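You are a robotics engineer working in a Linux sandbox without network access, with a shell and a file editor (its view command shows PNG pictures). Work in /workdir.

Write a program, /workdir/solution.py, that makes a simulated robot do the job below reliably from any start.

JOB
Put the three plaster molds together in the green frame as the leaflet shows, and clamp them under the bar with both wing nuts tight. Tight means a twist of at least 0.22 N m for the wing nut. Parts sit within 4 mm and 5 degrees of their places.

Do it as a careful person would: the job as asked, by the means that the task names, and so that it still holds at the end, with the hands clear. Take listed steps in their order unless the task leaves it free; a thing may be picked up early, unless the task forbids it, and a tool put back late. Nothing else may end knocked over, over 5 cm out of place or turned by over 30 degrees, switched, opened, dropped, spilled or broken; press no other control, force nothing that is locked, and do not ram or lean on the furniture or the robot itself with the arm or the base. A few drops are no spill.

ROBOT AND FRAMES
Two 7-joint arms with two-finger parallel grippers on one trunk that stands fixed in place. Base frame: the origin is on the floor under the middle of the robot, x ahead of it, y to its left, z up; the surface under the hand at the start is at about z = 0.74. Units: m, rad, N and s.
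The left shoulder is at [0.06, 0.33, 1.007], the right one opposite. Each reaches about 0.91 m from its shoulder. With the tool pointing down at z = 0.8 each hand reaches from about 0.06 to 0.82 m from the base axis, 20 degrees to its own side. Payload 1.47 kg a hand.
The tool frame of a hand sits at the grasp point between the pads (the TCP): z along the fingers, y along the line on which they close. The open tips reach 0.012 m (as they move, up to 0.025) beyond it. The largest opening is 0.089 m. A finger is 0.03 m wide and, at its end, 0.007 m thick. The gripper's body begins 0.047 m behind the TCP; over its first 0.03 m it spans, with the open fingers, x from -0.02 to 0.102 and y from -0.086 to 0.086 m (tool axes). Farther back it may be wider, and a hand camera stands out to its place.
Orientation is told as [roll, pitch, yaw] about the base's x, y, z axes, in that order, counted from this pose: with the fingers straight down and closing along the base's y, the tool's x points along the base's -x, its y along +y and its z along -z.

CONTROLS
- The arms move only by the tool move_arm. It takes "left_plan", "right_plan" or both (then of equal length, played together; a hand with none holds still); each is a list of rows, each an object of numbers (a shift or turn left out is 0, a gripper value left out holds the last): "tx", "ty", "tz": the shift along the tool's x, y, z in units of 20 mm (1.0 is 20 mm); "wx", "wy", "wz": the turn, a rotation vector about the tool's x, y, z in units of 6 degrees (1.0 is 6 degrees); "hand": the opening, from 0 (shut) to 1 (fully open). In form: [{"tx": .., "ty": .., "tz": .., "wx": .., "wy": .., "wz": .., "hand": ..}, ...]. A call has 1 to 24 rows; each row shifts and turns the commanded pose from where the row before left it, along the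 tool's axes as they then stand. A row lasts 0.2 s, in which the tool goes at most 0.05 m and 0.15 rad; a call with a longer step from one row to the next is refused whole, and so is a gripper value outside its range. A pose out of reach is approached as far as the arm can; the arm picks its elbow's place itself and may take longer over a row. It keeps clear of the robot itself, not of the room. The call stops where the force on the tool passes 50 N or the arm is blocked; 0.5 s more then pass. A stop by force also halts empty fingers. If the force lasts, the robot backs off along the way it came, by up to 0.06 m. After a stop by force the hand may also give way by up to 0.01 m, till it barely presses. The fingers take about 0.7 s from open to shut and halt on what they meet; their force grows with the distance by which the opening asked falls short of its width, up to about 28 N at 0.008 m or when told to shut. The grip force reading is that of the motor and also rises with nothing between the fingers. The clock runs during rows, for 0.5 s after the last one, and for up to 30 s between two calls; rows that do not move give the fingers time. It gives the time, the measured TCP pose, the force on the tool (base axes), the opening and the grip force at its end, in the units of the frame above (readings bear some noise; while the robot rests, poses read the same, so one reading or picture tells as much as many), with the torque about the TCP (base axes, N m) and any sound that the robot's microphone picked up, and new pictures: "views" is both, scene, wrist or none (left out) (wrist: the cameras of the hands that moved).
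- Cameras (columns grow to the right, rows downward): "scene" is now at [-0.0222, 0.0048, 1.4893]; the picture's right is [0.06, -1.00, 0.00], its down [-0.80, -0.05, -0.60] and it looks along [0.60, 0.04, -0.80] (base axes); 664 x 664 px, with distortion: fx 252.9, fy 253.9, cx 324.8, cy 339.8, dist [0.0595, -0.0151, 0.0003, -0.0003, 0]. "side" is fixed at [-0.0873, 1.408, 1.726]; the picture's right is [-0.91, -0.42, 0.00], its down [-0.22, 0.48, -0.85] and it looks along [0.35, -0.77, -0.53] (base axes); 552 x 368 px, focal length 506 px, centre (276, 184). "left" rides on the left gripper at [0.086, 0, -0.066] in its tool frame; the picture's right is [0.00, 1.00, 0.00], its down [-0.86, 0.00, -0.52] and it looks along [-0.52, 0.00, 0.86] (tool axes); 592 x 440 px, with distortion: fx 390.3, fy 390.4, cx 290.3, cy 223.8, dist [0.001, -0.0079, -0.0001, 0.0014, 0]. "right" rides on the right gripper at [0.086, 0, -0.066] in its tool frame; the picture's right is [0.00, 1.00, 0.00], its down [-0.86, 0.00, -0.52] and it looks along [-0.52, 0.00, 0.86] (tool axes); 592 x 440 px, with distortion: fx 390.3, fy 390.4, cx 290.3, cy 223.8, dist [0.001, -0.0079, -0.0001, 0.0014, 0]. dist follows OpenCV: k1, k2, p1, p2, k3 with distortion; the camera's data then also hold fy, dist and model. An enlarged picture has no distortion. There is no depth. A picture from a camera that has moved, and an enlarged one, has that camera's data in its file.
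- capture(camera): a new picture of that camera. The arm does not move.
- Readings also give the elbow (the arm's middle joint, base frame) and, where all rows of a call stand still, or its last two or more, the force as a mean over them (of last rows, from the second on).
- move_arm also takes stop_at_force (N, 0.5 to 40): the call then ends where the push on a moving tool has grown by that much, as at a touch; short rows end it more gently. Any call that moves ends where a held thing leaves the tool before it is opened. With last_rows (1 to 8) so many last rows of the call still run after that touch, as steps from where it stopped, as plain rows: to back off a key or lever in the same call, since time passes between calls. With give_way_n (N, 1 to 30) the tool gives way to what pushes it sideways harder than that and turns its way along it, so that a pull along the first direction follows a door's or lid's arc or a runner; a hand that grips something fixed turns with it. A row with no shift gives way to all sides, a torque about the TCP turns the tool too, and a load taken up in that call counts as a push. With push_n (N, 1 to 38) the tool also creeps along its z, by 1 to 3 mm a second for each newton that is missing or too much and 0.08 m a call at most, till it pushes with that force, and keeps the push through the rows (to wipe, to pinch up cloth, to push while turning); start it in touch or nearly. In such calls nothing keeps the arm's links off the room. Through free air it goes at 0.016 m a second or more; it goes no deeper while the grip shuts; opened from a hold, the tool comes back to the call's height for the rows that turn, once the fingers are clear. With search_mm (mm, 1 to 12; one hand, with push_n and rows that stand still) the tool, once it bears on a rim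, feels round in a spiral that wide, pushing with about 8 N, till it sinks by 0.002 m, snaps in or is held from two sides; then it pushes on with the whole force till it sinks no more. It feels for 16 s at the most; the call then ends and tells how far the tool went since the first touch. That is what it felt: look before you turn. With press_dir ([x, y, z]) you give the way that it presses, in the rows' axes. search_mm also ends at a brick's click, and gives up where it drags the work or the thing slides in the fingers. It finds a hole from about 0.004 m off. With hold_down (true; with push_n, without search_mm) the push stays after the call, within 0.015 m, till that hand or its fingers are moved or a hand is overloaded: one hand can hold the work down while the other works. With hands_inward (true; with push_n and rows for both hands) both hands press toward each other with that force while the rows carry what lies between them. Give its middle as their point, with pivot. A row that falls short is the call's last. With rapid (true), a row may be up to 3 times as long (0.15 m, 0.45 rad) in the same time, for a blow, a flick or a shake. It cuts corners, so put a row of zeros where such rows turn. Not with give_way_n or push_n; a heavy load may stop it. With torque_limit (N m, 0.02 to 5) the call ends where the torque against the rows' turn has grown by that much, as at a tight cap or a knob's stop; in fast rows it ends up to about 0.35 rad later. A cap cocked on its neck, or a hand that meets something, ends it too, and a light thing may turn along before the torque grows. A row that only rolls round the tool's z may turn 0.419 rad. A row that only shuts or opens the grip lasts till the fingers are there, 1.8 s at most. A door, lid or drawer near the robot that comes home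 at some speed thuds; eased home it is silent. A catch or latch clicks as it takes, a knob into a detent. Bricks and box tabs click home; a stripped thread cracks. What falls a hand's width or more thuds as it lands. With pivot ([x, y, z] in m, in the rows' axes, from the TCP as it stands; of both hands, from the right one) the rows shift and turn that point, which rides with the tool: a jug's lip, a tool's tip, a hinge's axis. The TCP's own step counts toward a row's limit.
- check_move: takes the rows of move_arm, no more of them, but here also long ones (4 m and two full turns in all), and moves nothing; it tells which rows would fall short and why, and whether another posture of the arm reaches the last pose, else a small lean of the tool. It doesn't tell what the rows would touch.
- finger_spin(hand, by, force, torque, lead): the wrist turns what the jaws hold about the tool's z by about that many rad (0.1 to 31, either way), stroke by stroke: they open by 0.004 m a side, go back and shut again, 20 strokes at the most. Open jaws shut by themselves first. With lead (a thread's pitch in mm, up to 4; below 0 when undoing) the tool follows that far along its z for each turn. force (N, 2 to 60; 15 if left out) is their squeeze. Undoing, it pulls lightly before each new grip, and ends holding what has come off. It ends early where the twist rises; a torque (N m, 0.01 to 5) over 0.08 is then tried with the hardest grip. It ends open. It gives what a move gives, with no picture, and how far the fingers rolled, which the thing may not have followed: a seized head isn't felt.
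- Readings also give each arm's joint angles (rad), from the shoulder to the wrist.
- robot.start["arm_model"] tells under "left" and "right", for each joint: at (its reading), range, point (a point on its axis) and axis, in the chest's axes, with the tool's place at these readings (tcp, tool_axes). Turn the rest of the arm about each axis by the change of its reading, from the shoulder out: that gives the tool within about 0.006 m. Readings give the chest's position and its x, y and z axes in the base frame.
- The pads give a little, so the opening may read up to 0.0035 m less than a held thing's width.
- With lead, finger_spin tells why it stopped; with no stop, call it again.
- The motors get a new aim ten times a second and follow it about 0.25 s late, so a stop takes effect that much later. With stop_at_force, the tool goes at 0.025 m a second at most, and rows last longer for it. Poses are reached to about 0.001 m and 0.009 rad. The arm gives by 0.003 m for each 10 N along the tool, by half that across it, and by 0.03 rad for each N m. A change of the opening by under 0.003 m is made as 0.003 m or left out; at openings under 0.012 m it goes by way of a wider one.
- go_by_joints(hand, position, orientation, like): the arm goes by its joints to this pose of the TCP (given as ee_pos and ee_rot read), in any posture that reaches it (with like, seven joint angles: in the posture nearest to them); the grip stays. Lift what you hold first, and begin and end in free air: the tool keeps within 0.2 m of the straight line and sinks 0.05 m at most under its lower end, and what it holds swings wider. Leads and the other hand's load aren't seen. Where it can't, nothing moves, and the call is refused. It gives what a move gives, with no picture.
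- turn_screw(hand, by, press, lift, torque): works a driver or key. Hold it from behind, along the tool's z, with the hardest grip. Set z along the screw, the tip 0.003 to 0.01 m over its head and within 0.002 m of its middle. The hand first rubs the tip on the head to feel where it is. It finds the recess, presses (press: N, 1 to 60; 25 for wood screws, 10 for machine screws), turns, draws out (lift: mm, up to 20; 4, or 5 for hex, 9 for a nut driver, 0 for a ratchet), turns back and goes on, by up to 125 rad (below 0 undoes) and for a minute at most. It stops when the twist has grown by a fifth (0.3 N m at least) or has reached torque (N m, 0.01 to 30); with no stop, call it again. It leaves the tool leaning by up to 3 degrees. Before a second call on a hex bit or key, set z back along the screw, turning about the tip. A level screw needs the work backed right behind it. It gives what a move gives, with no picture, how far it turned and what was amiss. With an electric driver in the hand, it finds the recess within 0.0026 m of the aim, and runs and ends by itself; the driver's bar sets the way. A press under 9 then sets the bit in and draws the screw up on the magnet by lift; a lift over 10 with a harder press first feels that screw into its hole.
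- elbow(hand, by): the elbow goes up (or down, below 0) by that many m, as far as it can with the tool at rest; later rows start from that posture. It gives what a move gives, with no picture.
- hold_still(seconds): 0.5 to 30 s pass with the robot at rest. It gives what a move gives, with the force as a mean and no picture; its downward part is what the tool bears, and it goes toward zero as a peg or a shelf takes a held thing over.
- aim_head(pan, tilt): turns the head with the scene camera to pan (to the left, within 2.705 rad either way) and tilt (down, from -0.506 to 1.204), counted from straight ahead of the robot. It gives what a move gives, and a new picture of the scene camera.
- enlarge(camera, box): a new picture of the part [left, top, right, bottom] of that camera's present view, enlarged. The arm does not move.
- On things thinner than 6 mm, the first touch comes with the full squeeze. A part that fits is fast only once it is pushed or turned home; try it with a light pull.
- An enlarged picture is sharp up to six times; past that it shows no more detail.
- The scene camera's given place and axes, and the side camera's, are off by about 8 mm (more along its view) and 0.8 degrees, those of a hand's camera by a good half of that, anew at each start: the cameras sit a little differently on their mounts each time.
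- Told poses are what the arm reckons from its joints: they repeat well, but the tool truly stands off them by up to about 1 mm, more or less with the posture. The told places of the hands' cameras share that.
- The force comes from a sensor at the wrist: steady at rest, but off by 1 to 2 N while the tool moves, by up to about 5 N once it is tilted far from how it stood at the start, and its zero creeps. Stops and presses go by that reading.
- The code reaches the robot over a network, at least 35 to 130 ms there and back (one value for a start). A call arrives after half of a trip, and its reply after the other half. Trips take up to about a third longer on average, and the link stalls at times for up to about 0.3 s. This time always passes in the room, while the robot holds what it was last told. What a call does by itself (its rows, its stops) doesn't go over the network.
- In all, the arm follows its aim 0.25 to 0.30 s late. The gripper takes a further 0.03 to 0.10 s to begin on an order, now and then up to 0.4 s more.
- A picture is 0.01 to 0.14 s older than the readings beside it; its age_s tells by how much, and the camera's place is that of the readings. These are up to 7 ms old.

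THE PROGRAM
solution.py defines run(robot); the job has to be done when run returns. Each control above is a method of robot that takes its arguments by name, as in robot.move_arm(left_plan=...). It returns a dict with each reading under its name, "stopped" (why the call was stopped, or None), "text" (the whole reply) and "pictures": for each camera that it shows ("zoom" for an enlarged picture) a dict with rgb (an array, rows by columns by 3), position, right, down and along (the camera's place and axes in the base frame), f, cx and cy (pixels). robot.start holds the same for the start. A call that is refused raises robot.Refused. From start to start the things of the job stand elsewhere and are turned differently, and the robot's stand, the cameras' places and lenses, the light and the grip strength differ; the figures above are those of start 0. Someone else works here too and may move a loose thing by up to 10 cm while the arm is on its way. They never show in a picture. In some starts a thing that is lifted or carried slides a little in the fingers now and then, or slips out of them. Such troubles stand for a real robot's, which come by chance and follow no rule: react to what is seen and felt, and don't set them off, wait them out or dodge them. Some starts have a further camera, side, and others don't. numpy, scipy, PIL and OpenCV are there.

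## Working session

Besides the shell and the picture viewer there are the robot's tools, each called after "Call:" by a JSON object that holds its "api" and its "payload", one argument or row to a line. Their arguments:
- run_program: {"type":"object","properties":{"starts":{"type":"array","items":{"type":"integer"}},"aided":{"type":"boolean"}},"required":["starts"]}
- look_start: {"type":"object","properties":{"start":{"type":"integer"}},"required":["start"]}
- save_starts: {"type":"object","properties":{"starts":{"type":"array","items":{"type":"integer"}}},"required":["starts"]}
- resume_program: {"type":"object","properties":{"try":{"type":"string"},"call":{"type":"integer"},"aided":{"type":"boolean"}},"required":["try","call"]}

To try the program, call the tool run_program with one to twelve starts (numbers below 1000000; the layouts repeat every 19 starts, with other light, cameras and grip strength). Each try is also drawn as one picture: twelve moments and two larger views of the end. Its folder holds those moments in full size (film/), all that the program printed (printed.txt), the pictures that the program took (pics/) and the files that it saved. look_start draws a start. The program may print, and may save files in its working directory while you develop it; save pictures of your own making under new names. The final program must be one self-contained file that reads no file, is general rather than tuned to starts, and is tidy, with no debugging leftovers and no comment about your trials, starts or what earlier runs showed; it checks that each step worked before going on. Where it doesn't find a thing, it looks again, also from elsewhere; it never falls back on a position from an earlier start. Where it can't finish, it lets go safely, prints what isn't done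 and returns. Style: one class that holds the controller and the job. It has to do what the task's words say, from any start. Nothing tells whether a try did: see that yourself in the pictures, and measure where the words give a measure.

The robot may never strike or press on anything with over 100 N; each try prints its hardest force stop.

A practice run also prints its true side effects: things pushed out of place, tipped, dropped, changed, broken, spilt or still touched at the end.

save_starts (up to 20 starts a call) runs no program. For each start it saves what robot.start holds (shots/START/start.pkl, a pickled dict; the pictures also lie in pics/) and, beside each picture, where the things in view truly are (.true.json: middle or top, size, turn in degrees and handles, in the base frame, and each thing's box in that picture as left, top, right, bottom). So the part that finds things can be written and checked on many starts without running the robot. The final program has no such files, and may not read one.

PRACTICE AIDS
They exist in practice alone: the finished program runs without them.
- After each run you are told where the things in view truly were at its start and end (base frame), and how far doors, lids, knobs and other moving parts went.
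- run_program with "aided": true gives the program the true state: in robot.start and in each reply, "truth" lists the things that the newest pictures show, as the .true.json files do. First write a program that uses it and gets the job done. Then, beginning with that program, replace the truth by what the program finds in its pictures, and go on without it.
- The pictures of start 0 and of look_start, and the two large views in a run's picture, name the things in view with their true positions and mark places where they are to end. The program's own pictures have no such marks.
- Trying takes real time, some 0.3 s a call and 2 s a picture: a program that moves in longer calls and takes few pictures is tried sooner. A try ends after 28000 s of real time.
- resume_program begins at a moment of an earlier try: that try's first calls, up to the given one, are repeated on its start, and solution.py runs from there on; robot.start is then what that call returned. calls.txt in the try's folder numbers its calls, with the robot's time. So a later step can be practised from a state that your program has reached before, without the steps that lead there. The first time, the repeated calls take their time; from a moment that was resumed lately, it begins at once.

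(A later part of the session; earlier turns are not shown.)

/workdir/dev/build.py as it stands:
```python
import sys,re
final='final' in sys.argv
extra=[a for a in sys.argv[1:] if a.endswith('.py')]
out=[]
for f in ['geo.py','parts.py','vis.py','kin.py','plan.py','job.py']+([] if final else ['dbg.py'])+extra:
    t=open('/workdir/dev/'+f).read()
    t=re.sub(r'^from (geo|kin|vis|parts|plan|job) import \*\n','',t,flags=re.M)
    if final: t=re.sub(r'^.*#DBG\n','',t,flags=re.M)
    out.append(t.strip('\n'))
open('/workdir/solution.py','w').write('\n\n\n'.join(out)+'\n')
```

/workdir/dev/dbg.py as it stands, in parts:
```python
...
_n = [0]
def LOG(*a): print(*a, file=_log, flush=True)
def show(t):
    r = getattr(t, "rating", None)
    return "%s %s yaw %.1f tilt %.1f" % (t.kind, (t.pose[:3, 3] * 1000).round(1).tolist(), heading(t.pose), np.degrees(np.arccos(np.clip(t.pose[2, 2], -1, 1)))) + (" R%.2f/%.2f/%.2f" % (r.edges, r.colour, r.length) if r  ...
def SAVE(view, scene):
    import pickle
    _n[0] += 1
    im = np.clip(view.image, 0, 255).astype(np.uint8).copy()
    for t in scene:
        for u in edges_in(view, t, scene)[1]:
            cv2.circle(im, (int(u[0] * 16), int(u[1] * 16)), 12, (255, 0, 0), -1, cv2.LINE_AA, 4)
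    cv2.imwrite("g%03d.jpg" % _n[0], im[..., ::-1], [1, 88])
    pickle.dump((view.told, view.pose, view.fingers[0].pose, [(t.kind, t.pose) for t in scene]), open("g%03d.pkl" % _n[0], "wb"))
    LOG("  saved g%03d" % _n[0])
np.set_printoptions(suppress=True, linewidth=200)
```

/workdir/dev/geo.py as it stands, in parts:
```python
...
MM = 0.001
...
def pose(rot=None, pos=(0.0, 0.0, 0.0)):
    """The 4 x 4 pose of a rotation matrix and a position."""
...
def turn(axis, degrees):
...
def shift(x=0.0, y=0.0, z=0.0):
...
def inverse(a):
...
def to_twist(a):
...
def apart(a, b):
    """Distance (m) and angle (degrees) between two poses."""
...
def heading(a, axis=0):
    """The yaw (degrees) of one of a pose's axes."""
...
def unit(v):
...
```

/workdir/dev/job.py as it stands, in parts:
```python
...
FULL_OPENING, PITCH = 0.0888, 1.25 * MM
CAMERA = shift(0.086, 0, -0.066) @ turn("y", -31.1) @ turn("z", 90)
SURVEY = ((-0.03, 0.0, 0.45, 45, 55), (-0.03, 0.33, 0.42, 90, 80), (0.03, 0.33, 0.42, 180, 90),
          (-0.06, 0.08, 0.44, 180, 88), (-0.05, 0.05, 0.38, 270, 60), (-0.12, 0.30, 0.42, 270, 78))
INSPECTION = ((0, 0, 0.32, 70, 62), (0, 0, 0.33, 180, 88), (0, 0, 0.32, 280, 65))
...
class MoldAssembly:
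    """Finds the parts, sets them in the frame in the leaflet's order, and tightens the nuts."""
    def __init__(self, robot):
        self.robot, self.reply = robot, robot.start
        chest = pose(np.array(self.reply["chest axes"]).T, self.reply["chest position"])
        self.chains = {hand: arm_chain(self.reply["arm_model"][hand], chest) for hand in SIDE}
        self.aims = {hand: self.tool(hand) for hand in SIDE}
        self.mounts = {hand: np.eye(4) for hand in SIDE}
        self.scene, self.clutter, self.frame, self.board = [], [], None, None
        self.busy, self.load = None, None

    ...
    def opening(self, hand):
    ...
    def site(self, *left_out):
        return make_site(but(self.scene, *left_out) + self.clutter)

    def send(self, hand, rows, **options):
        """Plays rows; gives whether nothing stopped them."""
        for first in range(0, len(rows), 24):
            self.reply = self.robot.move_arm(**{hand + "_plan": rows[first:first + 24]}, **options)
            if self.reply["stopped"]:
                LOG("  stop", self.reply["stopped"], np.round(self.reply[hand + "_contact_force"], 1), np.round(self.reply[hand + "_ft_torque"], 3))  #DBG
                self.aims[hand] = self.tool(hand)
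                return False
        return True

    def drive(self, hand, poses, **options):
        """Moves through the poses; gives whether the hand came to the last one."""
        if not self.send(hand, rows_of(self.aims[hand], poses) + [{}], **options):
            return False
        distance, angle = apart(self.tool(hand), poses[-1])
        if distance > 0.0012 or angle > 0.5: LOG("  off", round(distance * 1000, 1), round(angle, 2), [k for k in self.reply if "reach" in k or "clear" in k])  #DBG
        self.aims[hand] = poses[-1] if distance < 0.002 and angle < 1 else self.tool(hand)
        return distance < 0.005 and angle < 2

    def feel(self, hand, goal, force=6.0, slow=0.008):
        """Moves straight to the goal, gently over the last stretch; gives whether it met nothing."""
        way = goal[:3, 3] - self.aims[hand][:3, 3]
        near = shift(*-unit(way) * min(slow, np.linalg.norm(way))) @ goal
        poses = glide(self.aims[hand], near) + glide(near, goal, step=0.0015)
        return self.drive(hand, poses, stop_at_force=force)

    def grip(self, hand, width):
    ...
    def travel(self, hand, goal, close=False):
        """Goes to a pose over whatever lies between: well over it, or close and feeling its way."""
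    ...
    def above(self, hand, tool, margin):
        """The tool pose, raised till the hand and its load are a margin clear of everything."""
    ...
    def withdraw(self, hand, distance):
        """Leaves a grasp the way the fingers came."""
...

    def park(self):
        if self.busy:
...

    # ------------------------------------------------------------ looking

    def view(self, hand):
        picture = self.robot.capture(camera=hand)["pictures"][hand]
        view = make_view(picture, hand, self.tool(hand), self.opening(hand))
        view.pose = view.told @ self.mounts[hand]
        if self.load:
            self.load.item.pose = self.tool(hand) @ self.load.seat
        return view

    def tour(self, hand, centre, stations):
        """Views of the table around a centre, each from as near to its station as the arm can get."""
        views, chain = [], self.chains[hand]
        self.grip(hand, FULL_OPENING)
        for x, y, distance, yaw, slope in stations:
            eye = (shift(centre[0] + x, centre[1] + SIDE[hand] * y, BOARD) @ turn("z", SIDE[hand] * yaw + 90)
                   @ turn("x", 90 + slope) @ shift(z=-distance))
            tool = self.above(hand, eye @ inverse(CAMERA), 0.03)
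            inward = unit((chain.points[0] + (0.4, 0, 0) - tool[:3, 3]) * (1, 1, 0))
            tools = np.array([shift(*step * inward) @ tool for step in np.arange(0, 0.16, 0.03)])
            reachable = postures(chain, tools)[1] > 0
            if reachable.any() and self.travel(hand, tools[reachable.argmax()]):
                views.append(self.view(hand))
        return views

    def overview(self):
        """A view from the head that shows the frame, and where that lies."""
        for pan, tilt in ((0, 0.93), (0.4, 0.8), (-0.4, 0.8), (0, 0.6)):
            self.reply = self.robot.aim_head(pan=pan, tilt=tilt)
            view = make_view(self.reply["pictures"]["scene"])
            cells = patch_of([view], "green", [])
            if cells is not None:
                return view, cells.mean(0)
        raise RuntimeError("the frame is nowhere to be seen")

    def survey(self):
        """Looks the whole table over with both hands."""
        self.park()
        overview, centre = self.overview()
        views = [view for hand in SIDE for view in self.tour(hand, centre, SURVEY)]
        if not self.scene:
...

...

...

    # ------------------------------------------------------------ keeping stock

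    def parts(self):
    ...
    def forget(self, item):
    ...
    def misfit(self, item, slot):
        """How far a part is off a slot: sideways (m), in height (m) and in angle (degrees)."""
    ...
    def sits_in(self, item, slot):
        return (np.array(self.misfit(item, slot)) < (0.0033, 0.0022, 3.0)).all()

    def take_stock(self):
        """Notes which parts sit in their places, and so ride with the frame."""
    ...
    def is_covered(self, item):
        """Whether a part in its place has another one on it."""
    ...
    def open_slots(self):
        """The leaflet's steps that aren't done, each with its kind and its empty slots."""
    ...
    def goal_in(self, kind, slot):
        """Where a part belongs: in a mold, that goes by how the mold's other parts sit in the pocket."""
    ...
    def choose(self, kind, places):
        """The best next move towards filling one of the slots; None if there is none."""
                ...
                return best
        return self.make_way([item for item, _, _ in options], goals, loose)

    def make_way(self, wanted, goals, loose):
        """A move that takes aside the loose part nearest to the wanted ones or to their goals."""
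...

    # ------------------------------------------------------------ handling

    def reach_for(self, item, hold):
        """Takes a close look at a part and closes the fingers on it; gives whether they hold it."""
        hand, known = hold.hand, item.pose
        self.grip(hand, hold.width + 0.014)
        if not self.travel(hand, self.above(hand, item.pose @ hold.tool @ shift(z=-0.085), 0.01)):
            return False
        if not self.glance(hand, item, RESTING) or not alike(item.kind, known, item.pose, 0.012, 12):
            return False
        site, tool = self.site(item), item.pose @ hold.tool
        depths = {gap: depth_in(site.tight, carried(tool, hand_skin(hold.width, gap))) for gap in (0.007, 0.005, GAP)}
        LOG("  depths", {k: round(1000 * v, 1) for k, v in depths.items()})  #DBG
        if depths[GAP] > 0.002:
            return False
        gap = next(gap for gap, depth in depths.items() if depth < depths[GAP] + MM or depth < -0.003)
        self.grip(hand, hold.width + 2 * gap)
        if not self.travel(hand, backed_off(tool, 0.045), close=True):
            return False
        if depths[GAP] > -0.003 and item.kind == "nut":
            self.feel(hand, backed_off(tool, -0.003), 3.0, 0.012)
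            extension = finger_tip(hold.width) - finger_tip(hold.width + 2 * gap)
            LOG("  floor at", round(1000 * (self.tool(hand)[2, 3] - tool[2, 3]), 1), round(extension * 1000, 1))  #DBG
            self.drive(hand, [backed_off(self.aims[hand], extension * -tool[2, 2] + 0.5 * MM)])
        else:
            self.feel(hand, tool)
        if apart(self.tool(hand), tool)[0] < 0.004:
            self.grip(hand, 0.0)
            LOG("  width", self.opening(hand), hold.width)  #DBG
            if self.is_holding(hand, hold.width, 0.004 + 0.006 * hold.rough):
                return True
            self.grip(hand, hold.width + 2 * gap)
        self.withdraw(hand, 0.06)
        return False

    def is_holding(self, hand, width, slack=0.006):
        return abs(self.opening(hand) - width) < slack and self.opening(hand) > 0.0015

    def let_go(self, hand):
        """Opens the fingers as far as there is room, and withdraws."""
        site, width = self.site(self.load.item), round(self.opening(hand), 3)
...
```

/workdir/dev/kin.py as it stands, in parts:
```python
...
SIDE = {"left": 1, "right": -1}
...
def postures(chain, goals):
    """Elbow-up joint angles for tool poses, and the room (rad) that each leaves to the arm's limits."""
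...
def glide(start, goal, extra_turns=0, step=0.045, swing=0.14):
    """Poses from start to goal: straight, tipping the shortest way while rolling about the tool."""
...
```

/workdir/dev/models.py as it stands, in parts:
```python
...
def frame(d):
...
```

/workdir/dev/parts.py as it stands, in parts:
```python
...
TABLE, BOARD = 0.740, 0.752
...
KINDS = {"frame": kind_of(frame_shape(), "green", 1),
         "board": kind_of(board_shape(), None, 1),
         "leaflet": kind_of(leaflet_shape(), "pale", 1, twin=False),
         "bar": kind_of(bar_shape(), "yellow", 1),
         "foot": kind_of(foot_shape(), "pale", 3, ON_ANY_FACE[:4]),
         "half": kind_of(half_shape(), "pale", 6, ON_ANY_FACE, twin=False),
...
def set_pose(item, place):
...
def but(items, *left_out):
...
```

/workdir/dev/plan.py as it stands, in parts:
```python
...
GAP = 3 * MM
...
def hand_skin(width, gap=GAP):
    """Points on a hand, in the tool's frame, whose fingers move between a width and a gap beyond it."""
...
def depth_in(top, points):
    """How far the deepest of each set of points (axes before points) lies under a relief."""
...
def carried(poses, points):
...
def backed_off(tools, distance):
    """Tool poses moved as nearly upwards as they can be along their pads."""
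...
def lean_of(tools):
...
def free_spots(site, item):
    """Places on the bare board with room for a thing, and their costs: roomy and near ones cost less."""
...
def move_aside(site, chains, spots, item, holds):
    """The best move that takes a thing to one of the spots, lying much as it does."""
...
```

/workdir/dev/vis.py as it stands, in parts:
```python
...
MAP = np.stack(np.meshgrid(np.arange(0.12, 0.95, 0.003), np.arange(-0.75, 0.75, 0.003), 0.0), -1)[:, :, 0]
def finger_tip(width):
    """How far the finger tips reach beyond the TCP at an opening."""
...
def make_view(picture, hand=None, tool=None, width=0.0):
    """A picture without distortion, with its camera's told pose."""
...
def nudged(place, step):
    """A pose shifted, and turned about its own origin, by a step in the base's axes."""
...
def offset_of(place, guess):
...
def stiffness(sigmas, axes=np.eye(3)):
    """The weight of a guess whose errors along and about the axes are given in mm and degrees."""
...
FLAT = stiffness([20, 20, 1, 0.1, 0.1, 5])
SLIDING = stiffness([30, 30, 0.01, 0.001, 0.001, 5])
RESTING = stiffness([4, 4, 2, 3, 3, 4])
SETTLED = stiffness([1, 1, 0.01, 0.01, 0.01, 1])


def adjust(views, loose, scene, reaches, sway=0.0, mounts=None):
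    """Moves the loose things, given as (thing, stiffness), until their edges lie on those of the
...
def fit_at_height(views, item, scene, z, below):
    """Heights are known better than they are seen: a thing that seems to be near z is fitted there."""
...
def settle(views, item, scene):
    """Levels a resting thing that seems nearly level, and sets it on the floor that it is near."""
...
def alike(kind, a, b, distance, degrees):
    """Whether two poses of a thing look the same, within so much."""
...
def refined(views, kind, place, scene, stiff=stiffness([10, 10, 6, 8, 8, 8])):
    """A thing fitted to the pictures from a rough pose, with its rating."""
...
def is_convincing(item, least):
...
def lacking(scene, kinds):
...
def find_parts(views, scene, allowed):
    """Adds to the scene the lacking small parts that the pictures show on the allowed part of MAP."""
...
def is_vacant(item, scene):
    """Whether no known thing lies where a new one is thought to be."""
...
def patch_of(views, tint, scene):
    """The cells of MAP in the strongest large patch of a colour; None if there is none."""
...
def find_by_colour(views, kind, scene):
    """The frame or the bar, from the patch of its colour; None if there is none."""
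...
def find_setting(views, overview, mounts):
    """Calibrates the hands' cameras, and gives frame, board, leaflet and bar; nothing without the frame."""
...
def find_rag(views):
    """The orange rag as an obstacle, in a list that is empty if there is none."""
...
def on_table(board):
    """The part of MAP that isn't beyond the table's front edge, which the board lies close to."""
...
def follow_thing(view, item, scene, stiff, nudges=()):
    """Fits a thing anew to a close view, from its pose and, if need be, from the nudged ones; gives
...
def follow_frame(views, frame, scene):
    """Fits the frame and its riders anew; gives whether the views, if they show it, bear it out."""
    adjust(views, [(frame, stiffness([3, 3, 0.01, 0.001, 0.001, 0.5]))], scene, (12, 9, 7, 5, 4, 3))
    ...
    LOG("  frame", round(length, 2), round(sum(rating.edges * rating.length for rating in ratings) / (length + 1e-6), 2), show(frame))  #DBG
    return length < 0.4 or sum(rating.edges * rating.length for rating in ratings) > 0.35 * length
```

```bash
cd /workdir/dev; cp job.py /tmp/job_before.py; python - <<'E'
def edit(f, pairs):
    s=open(f).read()
    for a,b in pairs:
        assert s.count(a)==1,(f,a,s.count(a))
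        s=s.replace(a,b)
    open(f,'w').write(s)
edit('vis.py',[
('''    """Fits the frame and its riders anew; gives whether the views, if they show it, bear it out."""''',
 '''    """Fits the frame and its riders anew; gives the share of their edges that the views bear out,
    or 1 if they hardly show them."""'''),
('''    return length < 0.4 or sum(rating.edges * rating.length for rating in ratings) > 0.35 * length''',
 '''    return sum(rating.edges * rating.length for rating in ratings) / length if length > 0.4 else 1.0'''),
])
s=open('job.py').read()
head=s[:s.index("    # ------------------------------------------------------------ looking")]
head=head.replace('''RESTING = stiffness([4, 4, 2, 3, 3, 4])
SETTLED = stiffness([1, 1, 0.6, 0.7, 0.7, 1])
''','')
head=head.replace("self.busy, self.load = None, None","self.busy, self.load, self.misses = None, None, []")
head=head.replace("+ self.clutter)","+ self.clutter, self.misses)")
head=head.replace('''        distance, angle = apart(self.tool(hand), poses[-1])
        if distance > 0.0012 or angle > 0.5: LOG("  off", round(distance * 1000, 1), round(angle, 2), [k for k in self.reply if "reach" in k or "clear" in k])  #DBG
        self.aims[hand] = poses[-1] if distance < 0.002 and angle < 1 else self.tool(hand)
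        return distance < 0.005 and angle < 2
''','''        distance, angle = apart(self.tool(hand), poses[-1])
        if distance > 0.002 or angle > 0.8: LOG("  off", round(distance * 1000, 1), round(angle, 2))  #DBG
        share = 0.5 if distance < 0.003 and angle < 1 else 1.0
        self.aims[hand] = nudged(poses[-1], share * offset_of(self.tool(hand), poses[-1]))
        return distance < 0.005 and angle < 2

    def poise(self, hand, goal):
        """Takes a short step, and corrects it until the hand stands exactly over the goal."""
        for _ in range(3):
            if not self.feel(hand, goal, slow=0.0) or np.hypot(*(self.tool(hand) - goal)[:2, 3]) < 0.6 * MM:
                break
''')
head=head.replace('''        poses = glide(self.aims[hand], near) + glide(near, goal, step=0.0015)
''','''        poses = glide(self.aims[hand], near) + (glide(near, goal, step=0.0015) if slow else [])
''')
head=head.replace('''LOG("  stop", self.reply["stopped"], np''','''LOG("  stop", self.reply["stopped"].split(";")[0].replace("the force on the tool changed by as much as was asked", "force"), np''')
rest='''    # ------------------------------------------------------------ looking

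    def view(self, hand):
        picture = self.robot.capture(camera=hand)["pictures"][hand]
        view = make_view(picture, hand, self.tool(hand), self.opening(hand))
        view.pose = view.told @ self.mounts[hand]
        if self.load:
            self.load.item.pose = self.tool(hand) @ self.load.seat
        return view

    def tour(self, hand, centre, stations):
        """Views of the table around a centre, each from as near to its station as the arm can get."""
        views, chain = [], self.chains[hand]
        self.grip(hand, FULL_OPENING)
        for x, y, distance, yaw, slope in stations:
            eye = (shift(centre[0] + x, centre[1] + SIDE[hand] * y, BOARD) @ turn("z", SIDE[hand] * yaw + 90)
                   @ turn("x", 90 + slope) @ shift(z=-distance))
            tool = self.above(hand, eye @ inverse(CAMERA), 0.03)
            inward = unit((chain.points[0] + (0.4, 0, 0) - tool[:3, 3]) * (1, 1, 0))
            tools = np.array([shift(*step * inward) @ tool for step in np.arange(0, 0.16, 0.03)])
            reachable = postures(chain, tools)[1] > 0
            if reachable.any() and self.travel(hand, tools[reachable.argmax()]):
                views.append(self.view(hand))
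        return views

    def overview(self):
        """A view from the head that shows the frame, and where that lies."""
        for pan, tilt in ((0, 0.93), (0.4, 0.8), (-0.4, 0.8), (0, 0.6)):
            self.reply = self.robot.aim_head(pan=pan, tilt=tilt)
            view = make_view(self.reply["pictures"]["scene"])
            cells = patch_of([view], "green", [])
            if cells is not None:
                return view, cells.mean(0)
        raise RuntimeError("the frame is nowhere to be seen")

    def survey(self):
        """Looks the whole table over with both hands."""
        LOG("SURVEY t", self.reply["t"])  #DBG
        self.park()
        overview, centre = self.overview()
        views = [view for hand in SIDE for view in self.tour(hand, centre, SURVEY)]
        if self.scene:
            self.revise(views, on_table(self.board))
            return
        self.scene, self.clutter = find_setting(views, overview, self.mounts), find_rag(views)
        if not self.scene:
            raise RuntimeError("the hands' cameras don't show the frame")
        self.frame, self.board = self.scene[:2]
        find_parts(views, self.scene, on_table(self.board))
        loose = [(item, RESTING) for item in self.scene if item.kind in ("foot", "half", "collar")]
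        adjust(views, loose + [(self.frame, FLAT)], self.scene, (5, 4, 3), 0.5, self.mounts)
        self.frame.pose = shift(*self.frame.pose[:2, 3], BOARD) @ turn("z", heading(self.frame.pose))
        for item in self.parts():
            settle(views, item, self.scene)
        self.take_stock()
        LOG("mounts", {h: (to_twist(m) * 1000).round(1) for h, m in self.mounts.items()})  #DBG
        for item in self.scene: LOG("   ", show(item))  #DBG

    def revise(self, views, allowed):
        """Follows what the views still show, forgets what they don't, and adds what is lacking."""
        known, share = self.frame.pose, follow_frame(views, self.frame, self.scene)
        found = find_by_colour(views, "frame", []) if share < 0.55 else None
        if found:
            set_pose(self.frame, found.pose)
            adjust(views, [(self.frame, SLIDING)], self.scene, (16, 12, 9))
            if follow_frame(views, self.frame, self.scene) < share + 0.05:
                set_pose(self.frame, known)
        for item in [item for item in self.parts() if not self.is_covered(item)]:
            fit = refined(views, item.kind, item.pose, but(self.scene, item), RESTING)
            if fit.rating.length > 5 * item.body.radius:
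                LOG("  revise", show(fit))  #DBG
                item.pose = fit.pose
                settle(views, item, self.scene)
                if fit.rating.edges < (0.42 if fit.rating.colour > 0.3 else 0.6):
                    self.forget(item)
        count = len(self.scene)  #DBG
        if lacking(self.scene, ["bar"]):
            bar = find_by_colour(views, "bar", self.scene)
            bar = bar and refined(views, "bar", bar.pose, self.scene)
            self.scene += [bar] if bar and bar.rating.edges > 0.45 else []
        for _, kind, places in self.open_slots():
            for slot in places:
                if lacking(self.scene, [kind]):
                    fit = refined(views, kind, self.frame.pose @ slot, self.scene, RESTING)
                    self.scene += [fit] if is_convincing(fit, 0.65) and is_vacant(fit, self.scene) else []
        find_parts(views, self.scene, allowed)
        for item in self.scene[count:]: LOG("  found", show(item))  #DBG
        self.take_stock()

    def look_for(self, spot):
        """Looks around a spot where something is amiss, and farther if a part is still lacking."""
        LOG("LOOK FOR", spot.round(3), lacking(self.scene, KINDS), "t", self.reply["t"])  #DBG
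        hand = "left" if spot[1] > 0 else "right"
        near = np.linalg.norm(MAP[..., :2] - spot[:2], axis=2) < 0.2
        self.revise(self.tour(hand, spot, INSPECTION), on_table(self.board) & near)
        if len(self.scene) < self.seen:
            self.survey()
        self.seen = len(self.scene)

    def glance(self, hand, item):
        """Fits a part, the frame and the part's neighbours to a new picture; gives whether it shows
        the part and the frame."""
        view, tool = self.view(hand), self.tool(hand)
        frame_seen, expected = follow_frame([view], self.frame, self.scene) > 0.35, item.pose
        if self.load:
            tips = tool @ shift(z=finger_tip(self.load.width) - 0.008)
            slips = [tips @ slip @ inverse(tips) for slip in (shift(z=0.008), turn("y", 14), turn("y", -14))]
            rating = follow_thing(view, item, self.scene, stiffness([5, 1, 5, 0.5, 8, 0.5], tool[:3, :3]), slips)
            free = item.pose  #DBG
            fit_at_height([view], item, self.scene, expected[2, 3], 0.002)
        else:
            rating = follow_thing(view, item, self.scene, RESTING)
            free = item.pose  #DBG
            settle([view], item, self.scene)
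        LOG("  glance", "held" if self.load else "", show(item, False), "e%.2f c%.2f l%.2f" % (rating.edges, rating.colour, rating.length), "moved", (offset_of(item.pose, expected) * np.repeat([1000, 57.3], 3)).round(1), "dz", round(1000 * (free - item.pose)[2, 3], 1))  #DBG
        SAVE(view, self.scene)  #DBG
        if not frame_seen or rating.edges < 0.4:
            item.pose = expected
            return False
        near = [other for other in but(self.parts(), item)
                if apart(other.pose, item.pose)[0] < 0.1 and not self.is_covered(other)]
        adjust([view], [(other, SETTLED) for other in near], self.scene, (7, 5, 4, 3))
        return True

'''
mid=s[s.index("    # ------------------------------------------------------------ keeping stock"):s.index("    # ------------------------------------------------------------ handling")]
mid=mid.replace("< (0.0033, 0.0022, 3.0)","< (0.0035, 0.0035, 2.5)")
mid=mid.replace('''        return self.make_way([item for item, _, _ in options], goals, loose)''','''        return self.make_way([item for item, _, _ in options], goals, loose) if options else None''')
tail='''    # ------------------------------------------------------------ handling

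    def is_holding(self, hand, width, slack=0.006):
        return abs(self.opening(hand) - width) < slack and self.opening(hand) > 0.0015

    def take(self, item, hold):
        """Takes a close look at a part and closes the fingers on it; gives whether they hold it."""
        hand, known = hold.hand, item.pose
        self.grip(hand, hold.width + 0.014)
        if not self.travel(hand, self.above(hand, item.pose @ hold.tool @ shift(z=-0.085), 0.01)):
            return False
        if not self.glance(hand, item) or not alike(item.kind, known, item.pose, 0.012, 12):
            return False
        site, tool = self.site(item), item.pose @ hold.tool
        depths = {gap: depth_in(site.tight, carried(tool, hand_skin(hold.width, gap))) for gap in (0.007, 0.005, GAP)}
        LOG("  depths", [round(1000 * float(v), 1) for v in depths.values()])  #DBG
        if depths[GAP] > 0.002:
            return False
        gap = next(gap for gap, depth in depths.items() if depth < depths[GAP] + MM or depth < -0.003)
        if gap < 0.007:
            self.grip(hand, hold.width + 2 * gap)
        if not self.travel(hand, backed_off(tool, 0.04), close=True):
            return False
        if depths[GAP] > -0.003 and item.kind == "nut":
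            self.feel(hand, backed_off(tool, -0.003), 3.0, 0.012)
            growth = (finger_tip(hold.width) - finger_tip(hold.width + 2 * gap)) * -tool[2, 2]
            LOG("  floor at", round(1000 * (self.tool(hand)[2, 3] - tool[2, 3]), 1), round(growth * 1000, 1))  #DBG
            self.drive(hand, [backed_off(self.aims[hand], growth)])
        else:
            self.feel(hand, tool)
        if apart(self.tool(hand), tool)[0] < 0.004:
            self.grip(hand, 0.0)
            error = (inverse(tool) @ self.tool(hand))[:3, 3]
            LOG("  width", self.opening(hand), round(hold.width, 4), (1000 * error).round(1))  #DBG
            if self.is_holding(hand, hold.width, 0.004 + 0.006 * hold.rough):
                seat = shift(-error[0], 0, -error[2]) @ inverse(hold.tool)
                self.load = Record(item=item, hand=hand, seat=seat, width=round(self.opening(hand), 3))
                return True
            self.grip(hand, hold.width + 2 * gap)
        self.withdraw(hand, 0.06)
        return False

    def let_go(self):
        """Opens the fingers as far as there is room, and withdraws."""
        hand, item = self.load.hand, self.load.item
        width = round(self.opening(hand), 3)
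        roomy = depth_in(self.site(item).easy, carried(self.tool(hand), hand_skin(width))) < 0
        item.pose, self.load = self.tool(hand) @ self.load.seat, None
        self.grip(hand, width + (0.016 if roomy else 0.008))
        self.withdraw(hand, 0.05)

    def check_load(self):
        """Sees how the part sits in the fingers; gives whether it is still there."""
        load = self.load
        if not self.is_holding(load.hand, load.width) or not self.glance(load.hand, load.item):
            return False
        load.seat = inverse(self.tool(load.hand)) @ load.item.pose
        return True

    def set_down(self, target):
        """Lowers the load on to the board and lets it go; gives whether it came to that."""
        hand = self.load.hand
        if not (self.travel(hand, self.above(hand, shift(z=0.025) @ target @ inverse(self.load.seat), 0.012))
                and self.is_holding(hand, self.load.width)):
            return False
        self.check_load()
        self.feel(hand, shift(z=-0.006) @ target @ inverse(self.load.seat), 3.0, 0.018)
        LOG("  down at", (1000 * (self.tool(hand) @ self.load.seat - target)[:3, 3]).round(1))  #DBG
        self.let_go()
        return True

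    def put_aside(self):
        """Sets the load down on a free spot; gives whether it came to that."""
        load, site = self.load, self.site(self.load.item)
        load.item.pose = self.tool(load.hand) @ load.seat
        hold = Record(hand=load.hand, tool=inverse(load.seat), width=load.width, cost=0.0)
        move = move_aside(site, self.chains, free_spots(site, load.item), load.item, [hold])
        LOG("  aside", move and move.target[:3, 3].round(3))  #DBG
        return self.is_holding(load.hand, load.width) and move is not None and self.set_down(move.target)

    def line_up(self, tool_at, aside, lead):
        """Brings the load over its slot, by what the camera sees of both; gives whether it is there."""
        hand = self.load.hand
        for _ in range(4):
            if not self.check_load():
                return False
            level = tool_at(0, aside, lead)
            if depth_in(self.site(self.load.item).top, carried(tool_at(), hand_skin(self.load.width))) > MM:
                return False
            gaps = np.abs(offset_of(self.tool(hand), level))
            if (gaps < (0.005, 0.005, 0.012, 0.03, 0.03, 0.03)).all():
                return True
            raised = shift(z=max(0.0, self.aims[hand][2, 3] - level[2, 3])) @ level
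            self.drive(hand, glide(self.aims[hand], raised) + glide(raised, level), stop_at_force=6.0)
        return False

    def insert(self, move):
        """Seats the load in its slot, and leaves the fingers on it; gives whether it went home."""
        hand, kind = self.load.hand, move.item.kind
        spin = inverse(self.goal_in(kind, move.slot)) @ move.target
        if kind == "nut":
            joints = postures(self.chains[hand], (move.target @ inverse(self.load.seat))[None])[0][0]
            spin = spin @ turn("z", np.degrees(self.chains[hand].sense * joints[6]) + 90)

        def tool_at(x=0.0, y=0.0, z=0.0):
            return self.goal_in(kind, move.slot) @ shift(x, y, z) @ spin @ inverse(self.load.seat)

        lead, aside = 0.036 if kind == "bar" else 0.012, 0.004 * (kind == "half")
        if not self.travel(hand, self.above(hand, tool_at(0, aside, lead), 0.01)):
            return False
        for attempt, (x, y) in enumerate(np.array([(0, 0), (0, 0), (1, 0), (-1, 0), (0, 1), (0, -1)]) * MM):
            if not self.line_up(tool_at, aside, lead):
                return False
            self.poise(hand, tool_at(x, y + 0.1 * aside, lead - 0.003))
            LOG("  poised", (offset_of(self.tool(hand), tool_at(x, y + 0.1 * aside, lead - 0.003)) * np.repeat([1000, 57.3], 3)).round(1))  #DBG
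            for force in (4.0,) if kind == "nut" else (6.0, 10.0):
                self.feel(hand, tool_at(x, y + 0.1 * aside, -0.004), force, 0.012)
                height = self.tool(hand)[2, 3] - tool_at()[2, 3]
                LOG("  height", (offset_of(self.tool(hand), tool_at()) * np.repeat([1000, 57.3], 3)).round(1))  #DBG
                if height < 1.8 * MM:
                    break
            if self.start_thread(hand) if kind == "nut" and height < 0.004 else height < (2.4 + 0.3 * attempt) * MM:
                return True
            self.drive(hand, glide(self.aims[hand], shift(z=max(lead - height, 0.005)) @ self.aims[hand], step=0.005))
        return False

    def carry_out(self, move):
        """Takes a part to its slot or to a spot on the board, and sees how it lies there."""
        hand, item = move.hold.hand, move.item
        LOG("MOVE", show(item, False), hand, "final" if move.final else "park", round(move.cost, 1), "w", round(move.hold.width, 4), "rough" * move.hold.rough, "lean", round(lean_of(item.pose @ move.hold.tool)), round(lean_of(move.target @ move.hold.tool)), "to", move.target[:3, 3].round(3), "t", self.reply["t"])  #DBG
        if not self.take(item, move.hold):
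            self.misses.append(item.pose @ move.hold.tool)
            self.look_for(item.pose[:3, 3])
            return
        self.drive(hand, glide(self.aims[hand], shift(z=0.015) @ self.aims[hand], step=0.005))
        if move.final and self.insert(move):
            self.misses = []
            if item.kind == "nut":
                self.run_down(hand)
            self.let_go()
        elif not move.final and self.set_down(move.target):
            item.pose = move.rest
        else:
            self.misses.append(move.target @ move.hold.tool)
            if not self.put_aside():
                spot = self.tool(hand)[:3, 3]
                self.get_rid_of_load()
                self.forget(item)
                self.look_for(spot)
                return
        if not (self.travel(hand, self.above(hand, self.aims[hand] @ shift(z=-0.03), 0.01))
                and self.glance(hand, item)):
            self.look_for(item.pose[:3, 3])
        self.take_stock()
        if move.final: LOG("  misfit", (np.array(self.misfit(item, move.slot)) * (1000, 1000, 1)).round(1))  #DBG

    def get_rid_of_load(self):
        """Lowers what may still be in the fingers until it rests, and lets it go."""
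        hand = self.load.hand
        if self.is_holding(hand, self.load.width):
            self.feel(hand, shift(z=TABLE - self.aims[hand][2, 3]) @ self.aims[hand], 4.0)
            self.let_go()
        self.load = None

    # ------------------------------------------------------------ screwing

    def roll(self, hand, degrees, pace, **options):
        """Turns the tool about its own axis, so many degrees a row; gives whether nothing stopped it."""
        count = int(abs(degrees) / pace) + 1
        goal = self.aims[hand] @ turn("z", degrees)
        if not self.send(hand, [{"wz": degrees / count / 6}] * count, **options):
            return False
        self.aims[hand] = goal
        return True

    def stroke_left(self, hand):
        """How far (degrees) the wrist can still turn a nut clockwise."""
        return 100 - np.degrees(self.chains[hand].sense * self.reply[hand + "_joint angles"][6])

    def start_thread(self, hand):
        """Turns a nut on to its stud under a light push; gives whether it then bears a pull."""
        self.roll(hand, 180, 12, push_n=4)
        self.aims[hand] = start = self.tool(hand)
        caught = not self.feel(hand, shift(z=0.004) @ start, 3.0)
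        LOG("  thread", caught, (1000 * (self.tool(hand) - start)[:3, 3]).round(1), round(self.stroke_left(hand)))  #DBG
        if caught:
            self.drive(hand, [start])
        else:
            self.roll(hand, -180, 20)
        return caught

    def regrip(self, hand):
        """Lets go of a nut's wings and takes them again half a turn back."""
        self.grip(hand, 0.058)
        self.drive(hand, [self.aims[hand] @ shift(z=PITCH / 2)])
        self.roll(hand, -180, 23)
        self.grip(hand, 0.0)
        LOG("  regrip", self.opening(hand), np.round(self.reply[hand + "_contact_force"], 1), np.round(self.reply[hand + "_ft_torque"], 3), self.tool(hand)[:3, 3].round(4))  #DBG

    def run_down(self, hand):
        for _ in range(8):
            self.regrip(hand)
            if not self.roll(hand, 180, 20, torque_limit=0.1):
                break

    def twist(self, hand, torque):
        """Turns the nut in the fingers until it resists with the torque; gives the degrees it went."""
        turned = 0.0
        for _ in range(40):
            if self.stroke_left(hand) < 40:
                self.regrip(hand)
            start, rest = self.tool(hand), self.reply[hand + "_ft_torque"][2]
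            free = self.roll(hand, 30, 3, torque_limit=torque)
            turned += apart(start, self.tool(hand))[1]
            LOG("  twist", round(turned, 1), rest, self.reply[hand + "_ft_torque"][2], self.opening(hand))  #DBG
            if not free or abs(self.reply[hand + "_ft_torque"][2]) > torque:
                break
        return turned

    def tighten(self):
        pass

    # ------------------------------------------------------------ the whole

    def assemble(self):
        fresh = True
        for _ in range(90):
            steps = self.open_slots()
            if not steps:
                return
            move = self.choose(*steps[0][1:])
            if move:
                self.carry_out(move)
            elif fresh:
                raise RuntimeError("no way was found to go on with the " + steps[0][0])
            else:
                self.survey()
            fresh = move is None
        raise RuntimeError("too many tries")

    def run(self):
        try:
            for hand in SIDE:
                self.drive(hand, glide(self.aims[hand], shift(z=1.12 - self.aims[hand][2, 3]) @ self.aims[hand]))
                self.busy = hand
                self.park()
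            self.survey()
            self.seen = len(self.scene)
            self.assemble()
            self.tighten()
            print("The molds are together and clamped.")
        except (RuntimeError, self.robot.Refused) as trouble:
            print("Not done:", trouble)
        self.park()
        STATE(self)  #DBG


def run(robot):
    MoldAssembly(robot).run()
'''
open('job.py','w').write(head+rest+mid+tail)
d=open('dbg.py').read()
d=d.replace('''def show(t):
    r = getattr(t, "rating", None)''','''def show(t, rated=True):
    r = getattr(t, "rating", None) if rated else None''')
d=d.replace('''    LOG("  saved g%03d" % _n[0])''','''    LOG("  saved g%03d" % _n[0])
def STATE(m):
    LOG("END t", m.reply["t"])
    LOG("STATE", repr(({h: x.round(6).tolist() for h, x in m.mounts.items()}, [(t.kind, t.pose.round(6).tolist()) for t in m.scene])))''')
open('dbg.py','w').write(d)
E
python build.py
```

```text
(no output)
```

Call:
{"api": "run_program", "payload": {
  "starts": [2,3]
}}

```text
start 2: the program ran to its end; ended at 2295 s after 1015 calls; force stops 0; side effects: none; picture: runs/015_start2/film.png
truly, at the start (base frame, m): mold foot middle [0.59, 0.357, 0.757], turned 177.0 degrees; mold half middle [0.476, 0.284, 0.785], turned 14.0 degrees; mold half middle [0.497, -0.18, 0.785], turned -175.0 degrees; mold collar middle [0.506, -0.36, 0.761], turned 160.0 degrees; mold foot middle [0.4, 0.385, 0.763], turned -90.0 degrees; mold half middle [0.39, 0.286, 0.785], turned 109.0 degrees; mold half middle [0.413, -0.19, 0.785], turned 102.0 degrees; mold collar middle [0.391, -0.367, 0.752], turned 90.0 degrees; mold foot middle [0.283, 0.354, 0.763], turned -111.0 degrees; mold half middle [0.264, 0.242, 0.785], turned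 -68.0 degrees; mold half middle [0.301, -0.19, 0.785], turned 90.0 degrees; mold collar middle [0.348, -0.282, 0.764], turned -115.0 degrees; clamp bar middle [0.34, 0.05, 0.761], turned -90.0 degrees; wing nut middle [0.236, -0.101, 0.757], turned -44.0 degrees; wing nut middle [0.277, 0.003, 0.759], turned 47.0 degrees; mold frame middle [0.46, 0.05, 0.821], turned -90.0 degrees
truly, at the end (base frame, m): mold foot middle [0.461, 0.139, 0.773], turned -90.0 degrees; mold half middle [0.481, 0.139, 0.812], turned -90.0 degrees; mold half middle [0.481, 0.05, 0.812], turned -89.0 degrees; mold collar middle [0.462, -0.038, 0.853], turned -90.0 degrees; mold foot middle [0.461, 0.05, 0.773], turned -90.0 degrees; mold half middle [0.441, 0.139, 0.812], turned 90.0 degrees; mold half middle [0.481, -0.038, 0.812], turned -90.0 degrees; mold collar middle [0.461, 0.14, 0.853], turned -90.0 degrees; mold foot middle [0.461, -0.038, 0.773], turned 89.0 degrees; mold half middle [0.442, -0.037, 0.812], turned 90.0 degrees; mold half middle [0.441, 0.05, 0.812], turned 91.0 degrees; mold collar middle [0.461, 0.05, 0.853], turned 91.0 degrees; clamp bar middle [0.461, 0.051, 0.874], turned -90.0 degrees; wing nut middle [0.461, 0.2, 0.896], turned 73.0 degrees; wing nut middle [0.461, -0.1, 0.896], turned 121.0 degrees
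The molds are together and clamped.

start 3: the program ran to its end; ended at 2632 s after 1101 calls; force stops 0; side effects: none; picture: runs/015_start3/film.png
truly, at the start (base frame, m): mold foot middle [0.571, 0.326, 0.762], turned -110.0 degrees; mold half middle [0.472, 0.249, 0.785], turned 170.0 degrees; mold half middle [0.61, -0.312, 0.766], turned -105.0 degrees; mold collar middle [0.398, -0.433, 0.758], turned 129.0 degrees; mold foot middle [0.409, 0.326, 0.763], turned 77.0 degrees; mold half middle [0.399, 0.24, 0.785], turned -90.0 degrees; mold half middle [0.423, -0.214, 0.785], turned 170.0 degrees; mold collar middle [0.548, -0.359, 0.764], turned -55.0 degrees; mold foot middle [0.276, 0.369, 0.763], turned -67.0 degrees; mold half middle [0.313, 0.239, 0.785], turned -10.0 degrees; mold half middle [0.279, -0.233, 0.785], turned 82.0 degrees; mold collar middle [0.3, -0.428, 0.758], turned -178.0 degrees; clamp bar middle [0.34, 0.0, 0.761], turned -90.0 degrees; wing nut middle [0.265, -0.017, 0.759], turned 152.0 degrees; wing nut middle [0.252, 0.041, 0.759], turned 135.0 degrees; mold frame middle [0.46, 0.0, 0.821], turned -90.0 degrees
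truly, at the end (base frame, m): mold foot middle [0.459, -0.087, 0.773], turned -89.0 degrees; mold half middle [0.438, 0.0, 0.812], turned 91.0 degrees; mold half middle [0.435, 0.089, 0.812], turned 90.0 degrees; mold collar middle [0.459, -0.086, 0.853], turned 91.0 degrees; mold foot middle [0.458, 0.001, 0.773], turned 92.0 degrees; mold half middle [0.475, 0.089, 0.812], turned -90.0 degrees; mold half middle [0.479, -0.086, 0.812], turned -89.0 degrees; mold collar middle [0.455, 0.09, 0.853], turned 90.0 degrees; mold foot middle [0.455, 0.089, 0.773], turned -89.0 degrees; mold half middle [0.478, 0.001, 0.812], turned -89.0 degrees; mold half middle [0.439, -0.087, 0.812], turned 91.0 degrees; mold collar middle [0.458, 0.001, 0.853], turned 91.0 degrees; clamp bar middle [0.457, 0.002, 0.874], turned -89.0 degrees; wing nut middle [0.46, -0.149, 0.896], turned -66.0 degrees; wing nut middle [0.454, 0.151, 0.897], turned -39.0 degrees
Not done: no way was found to go on with the wing nuts
```

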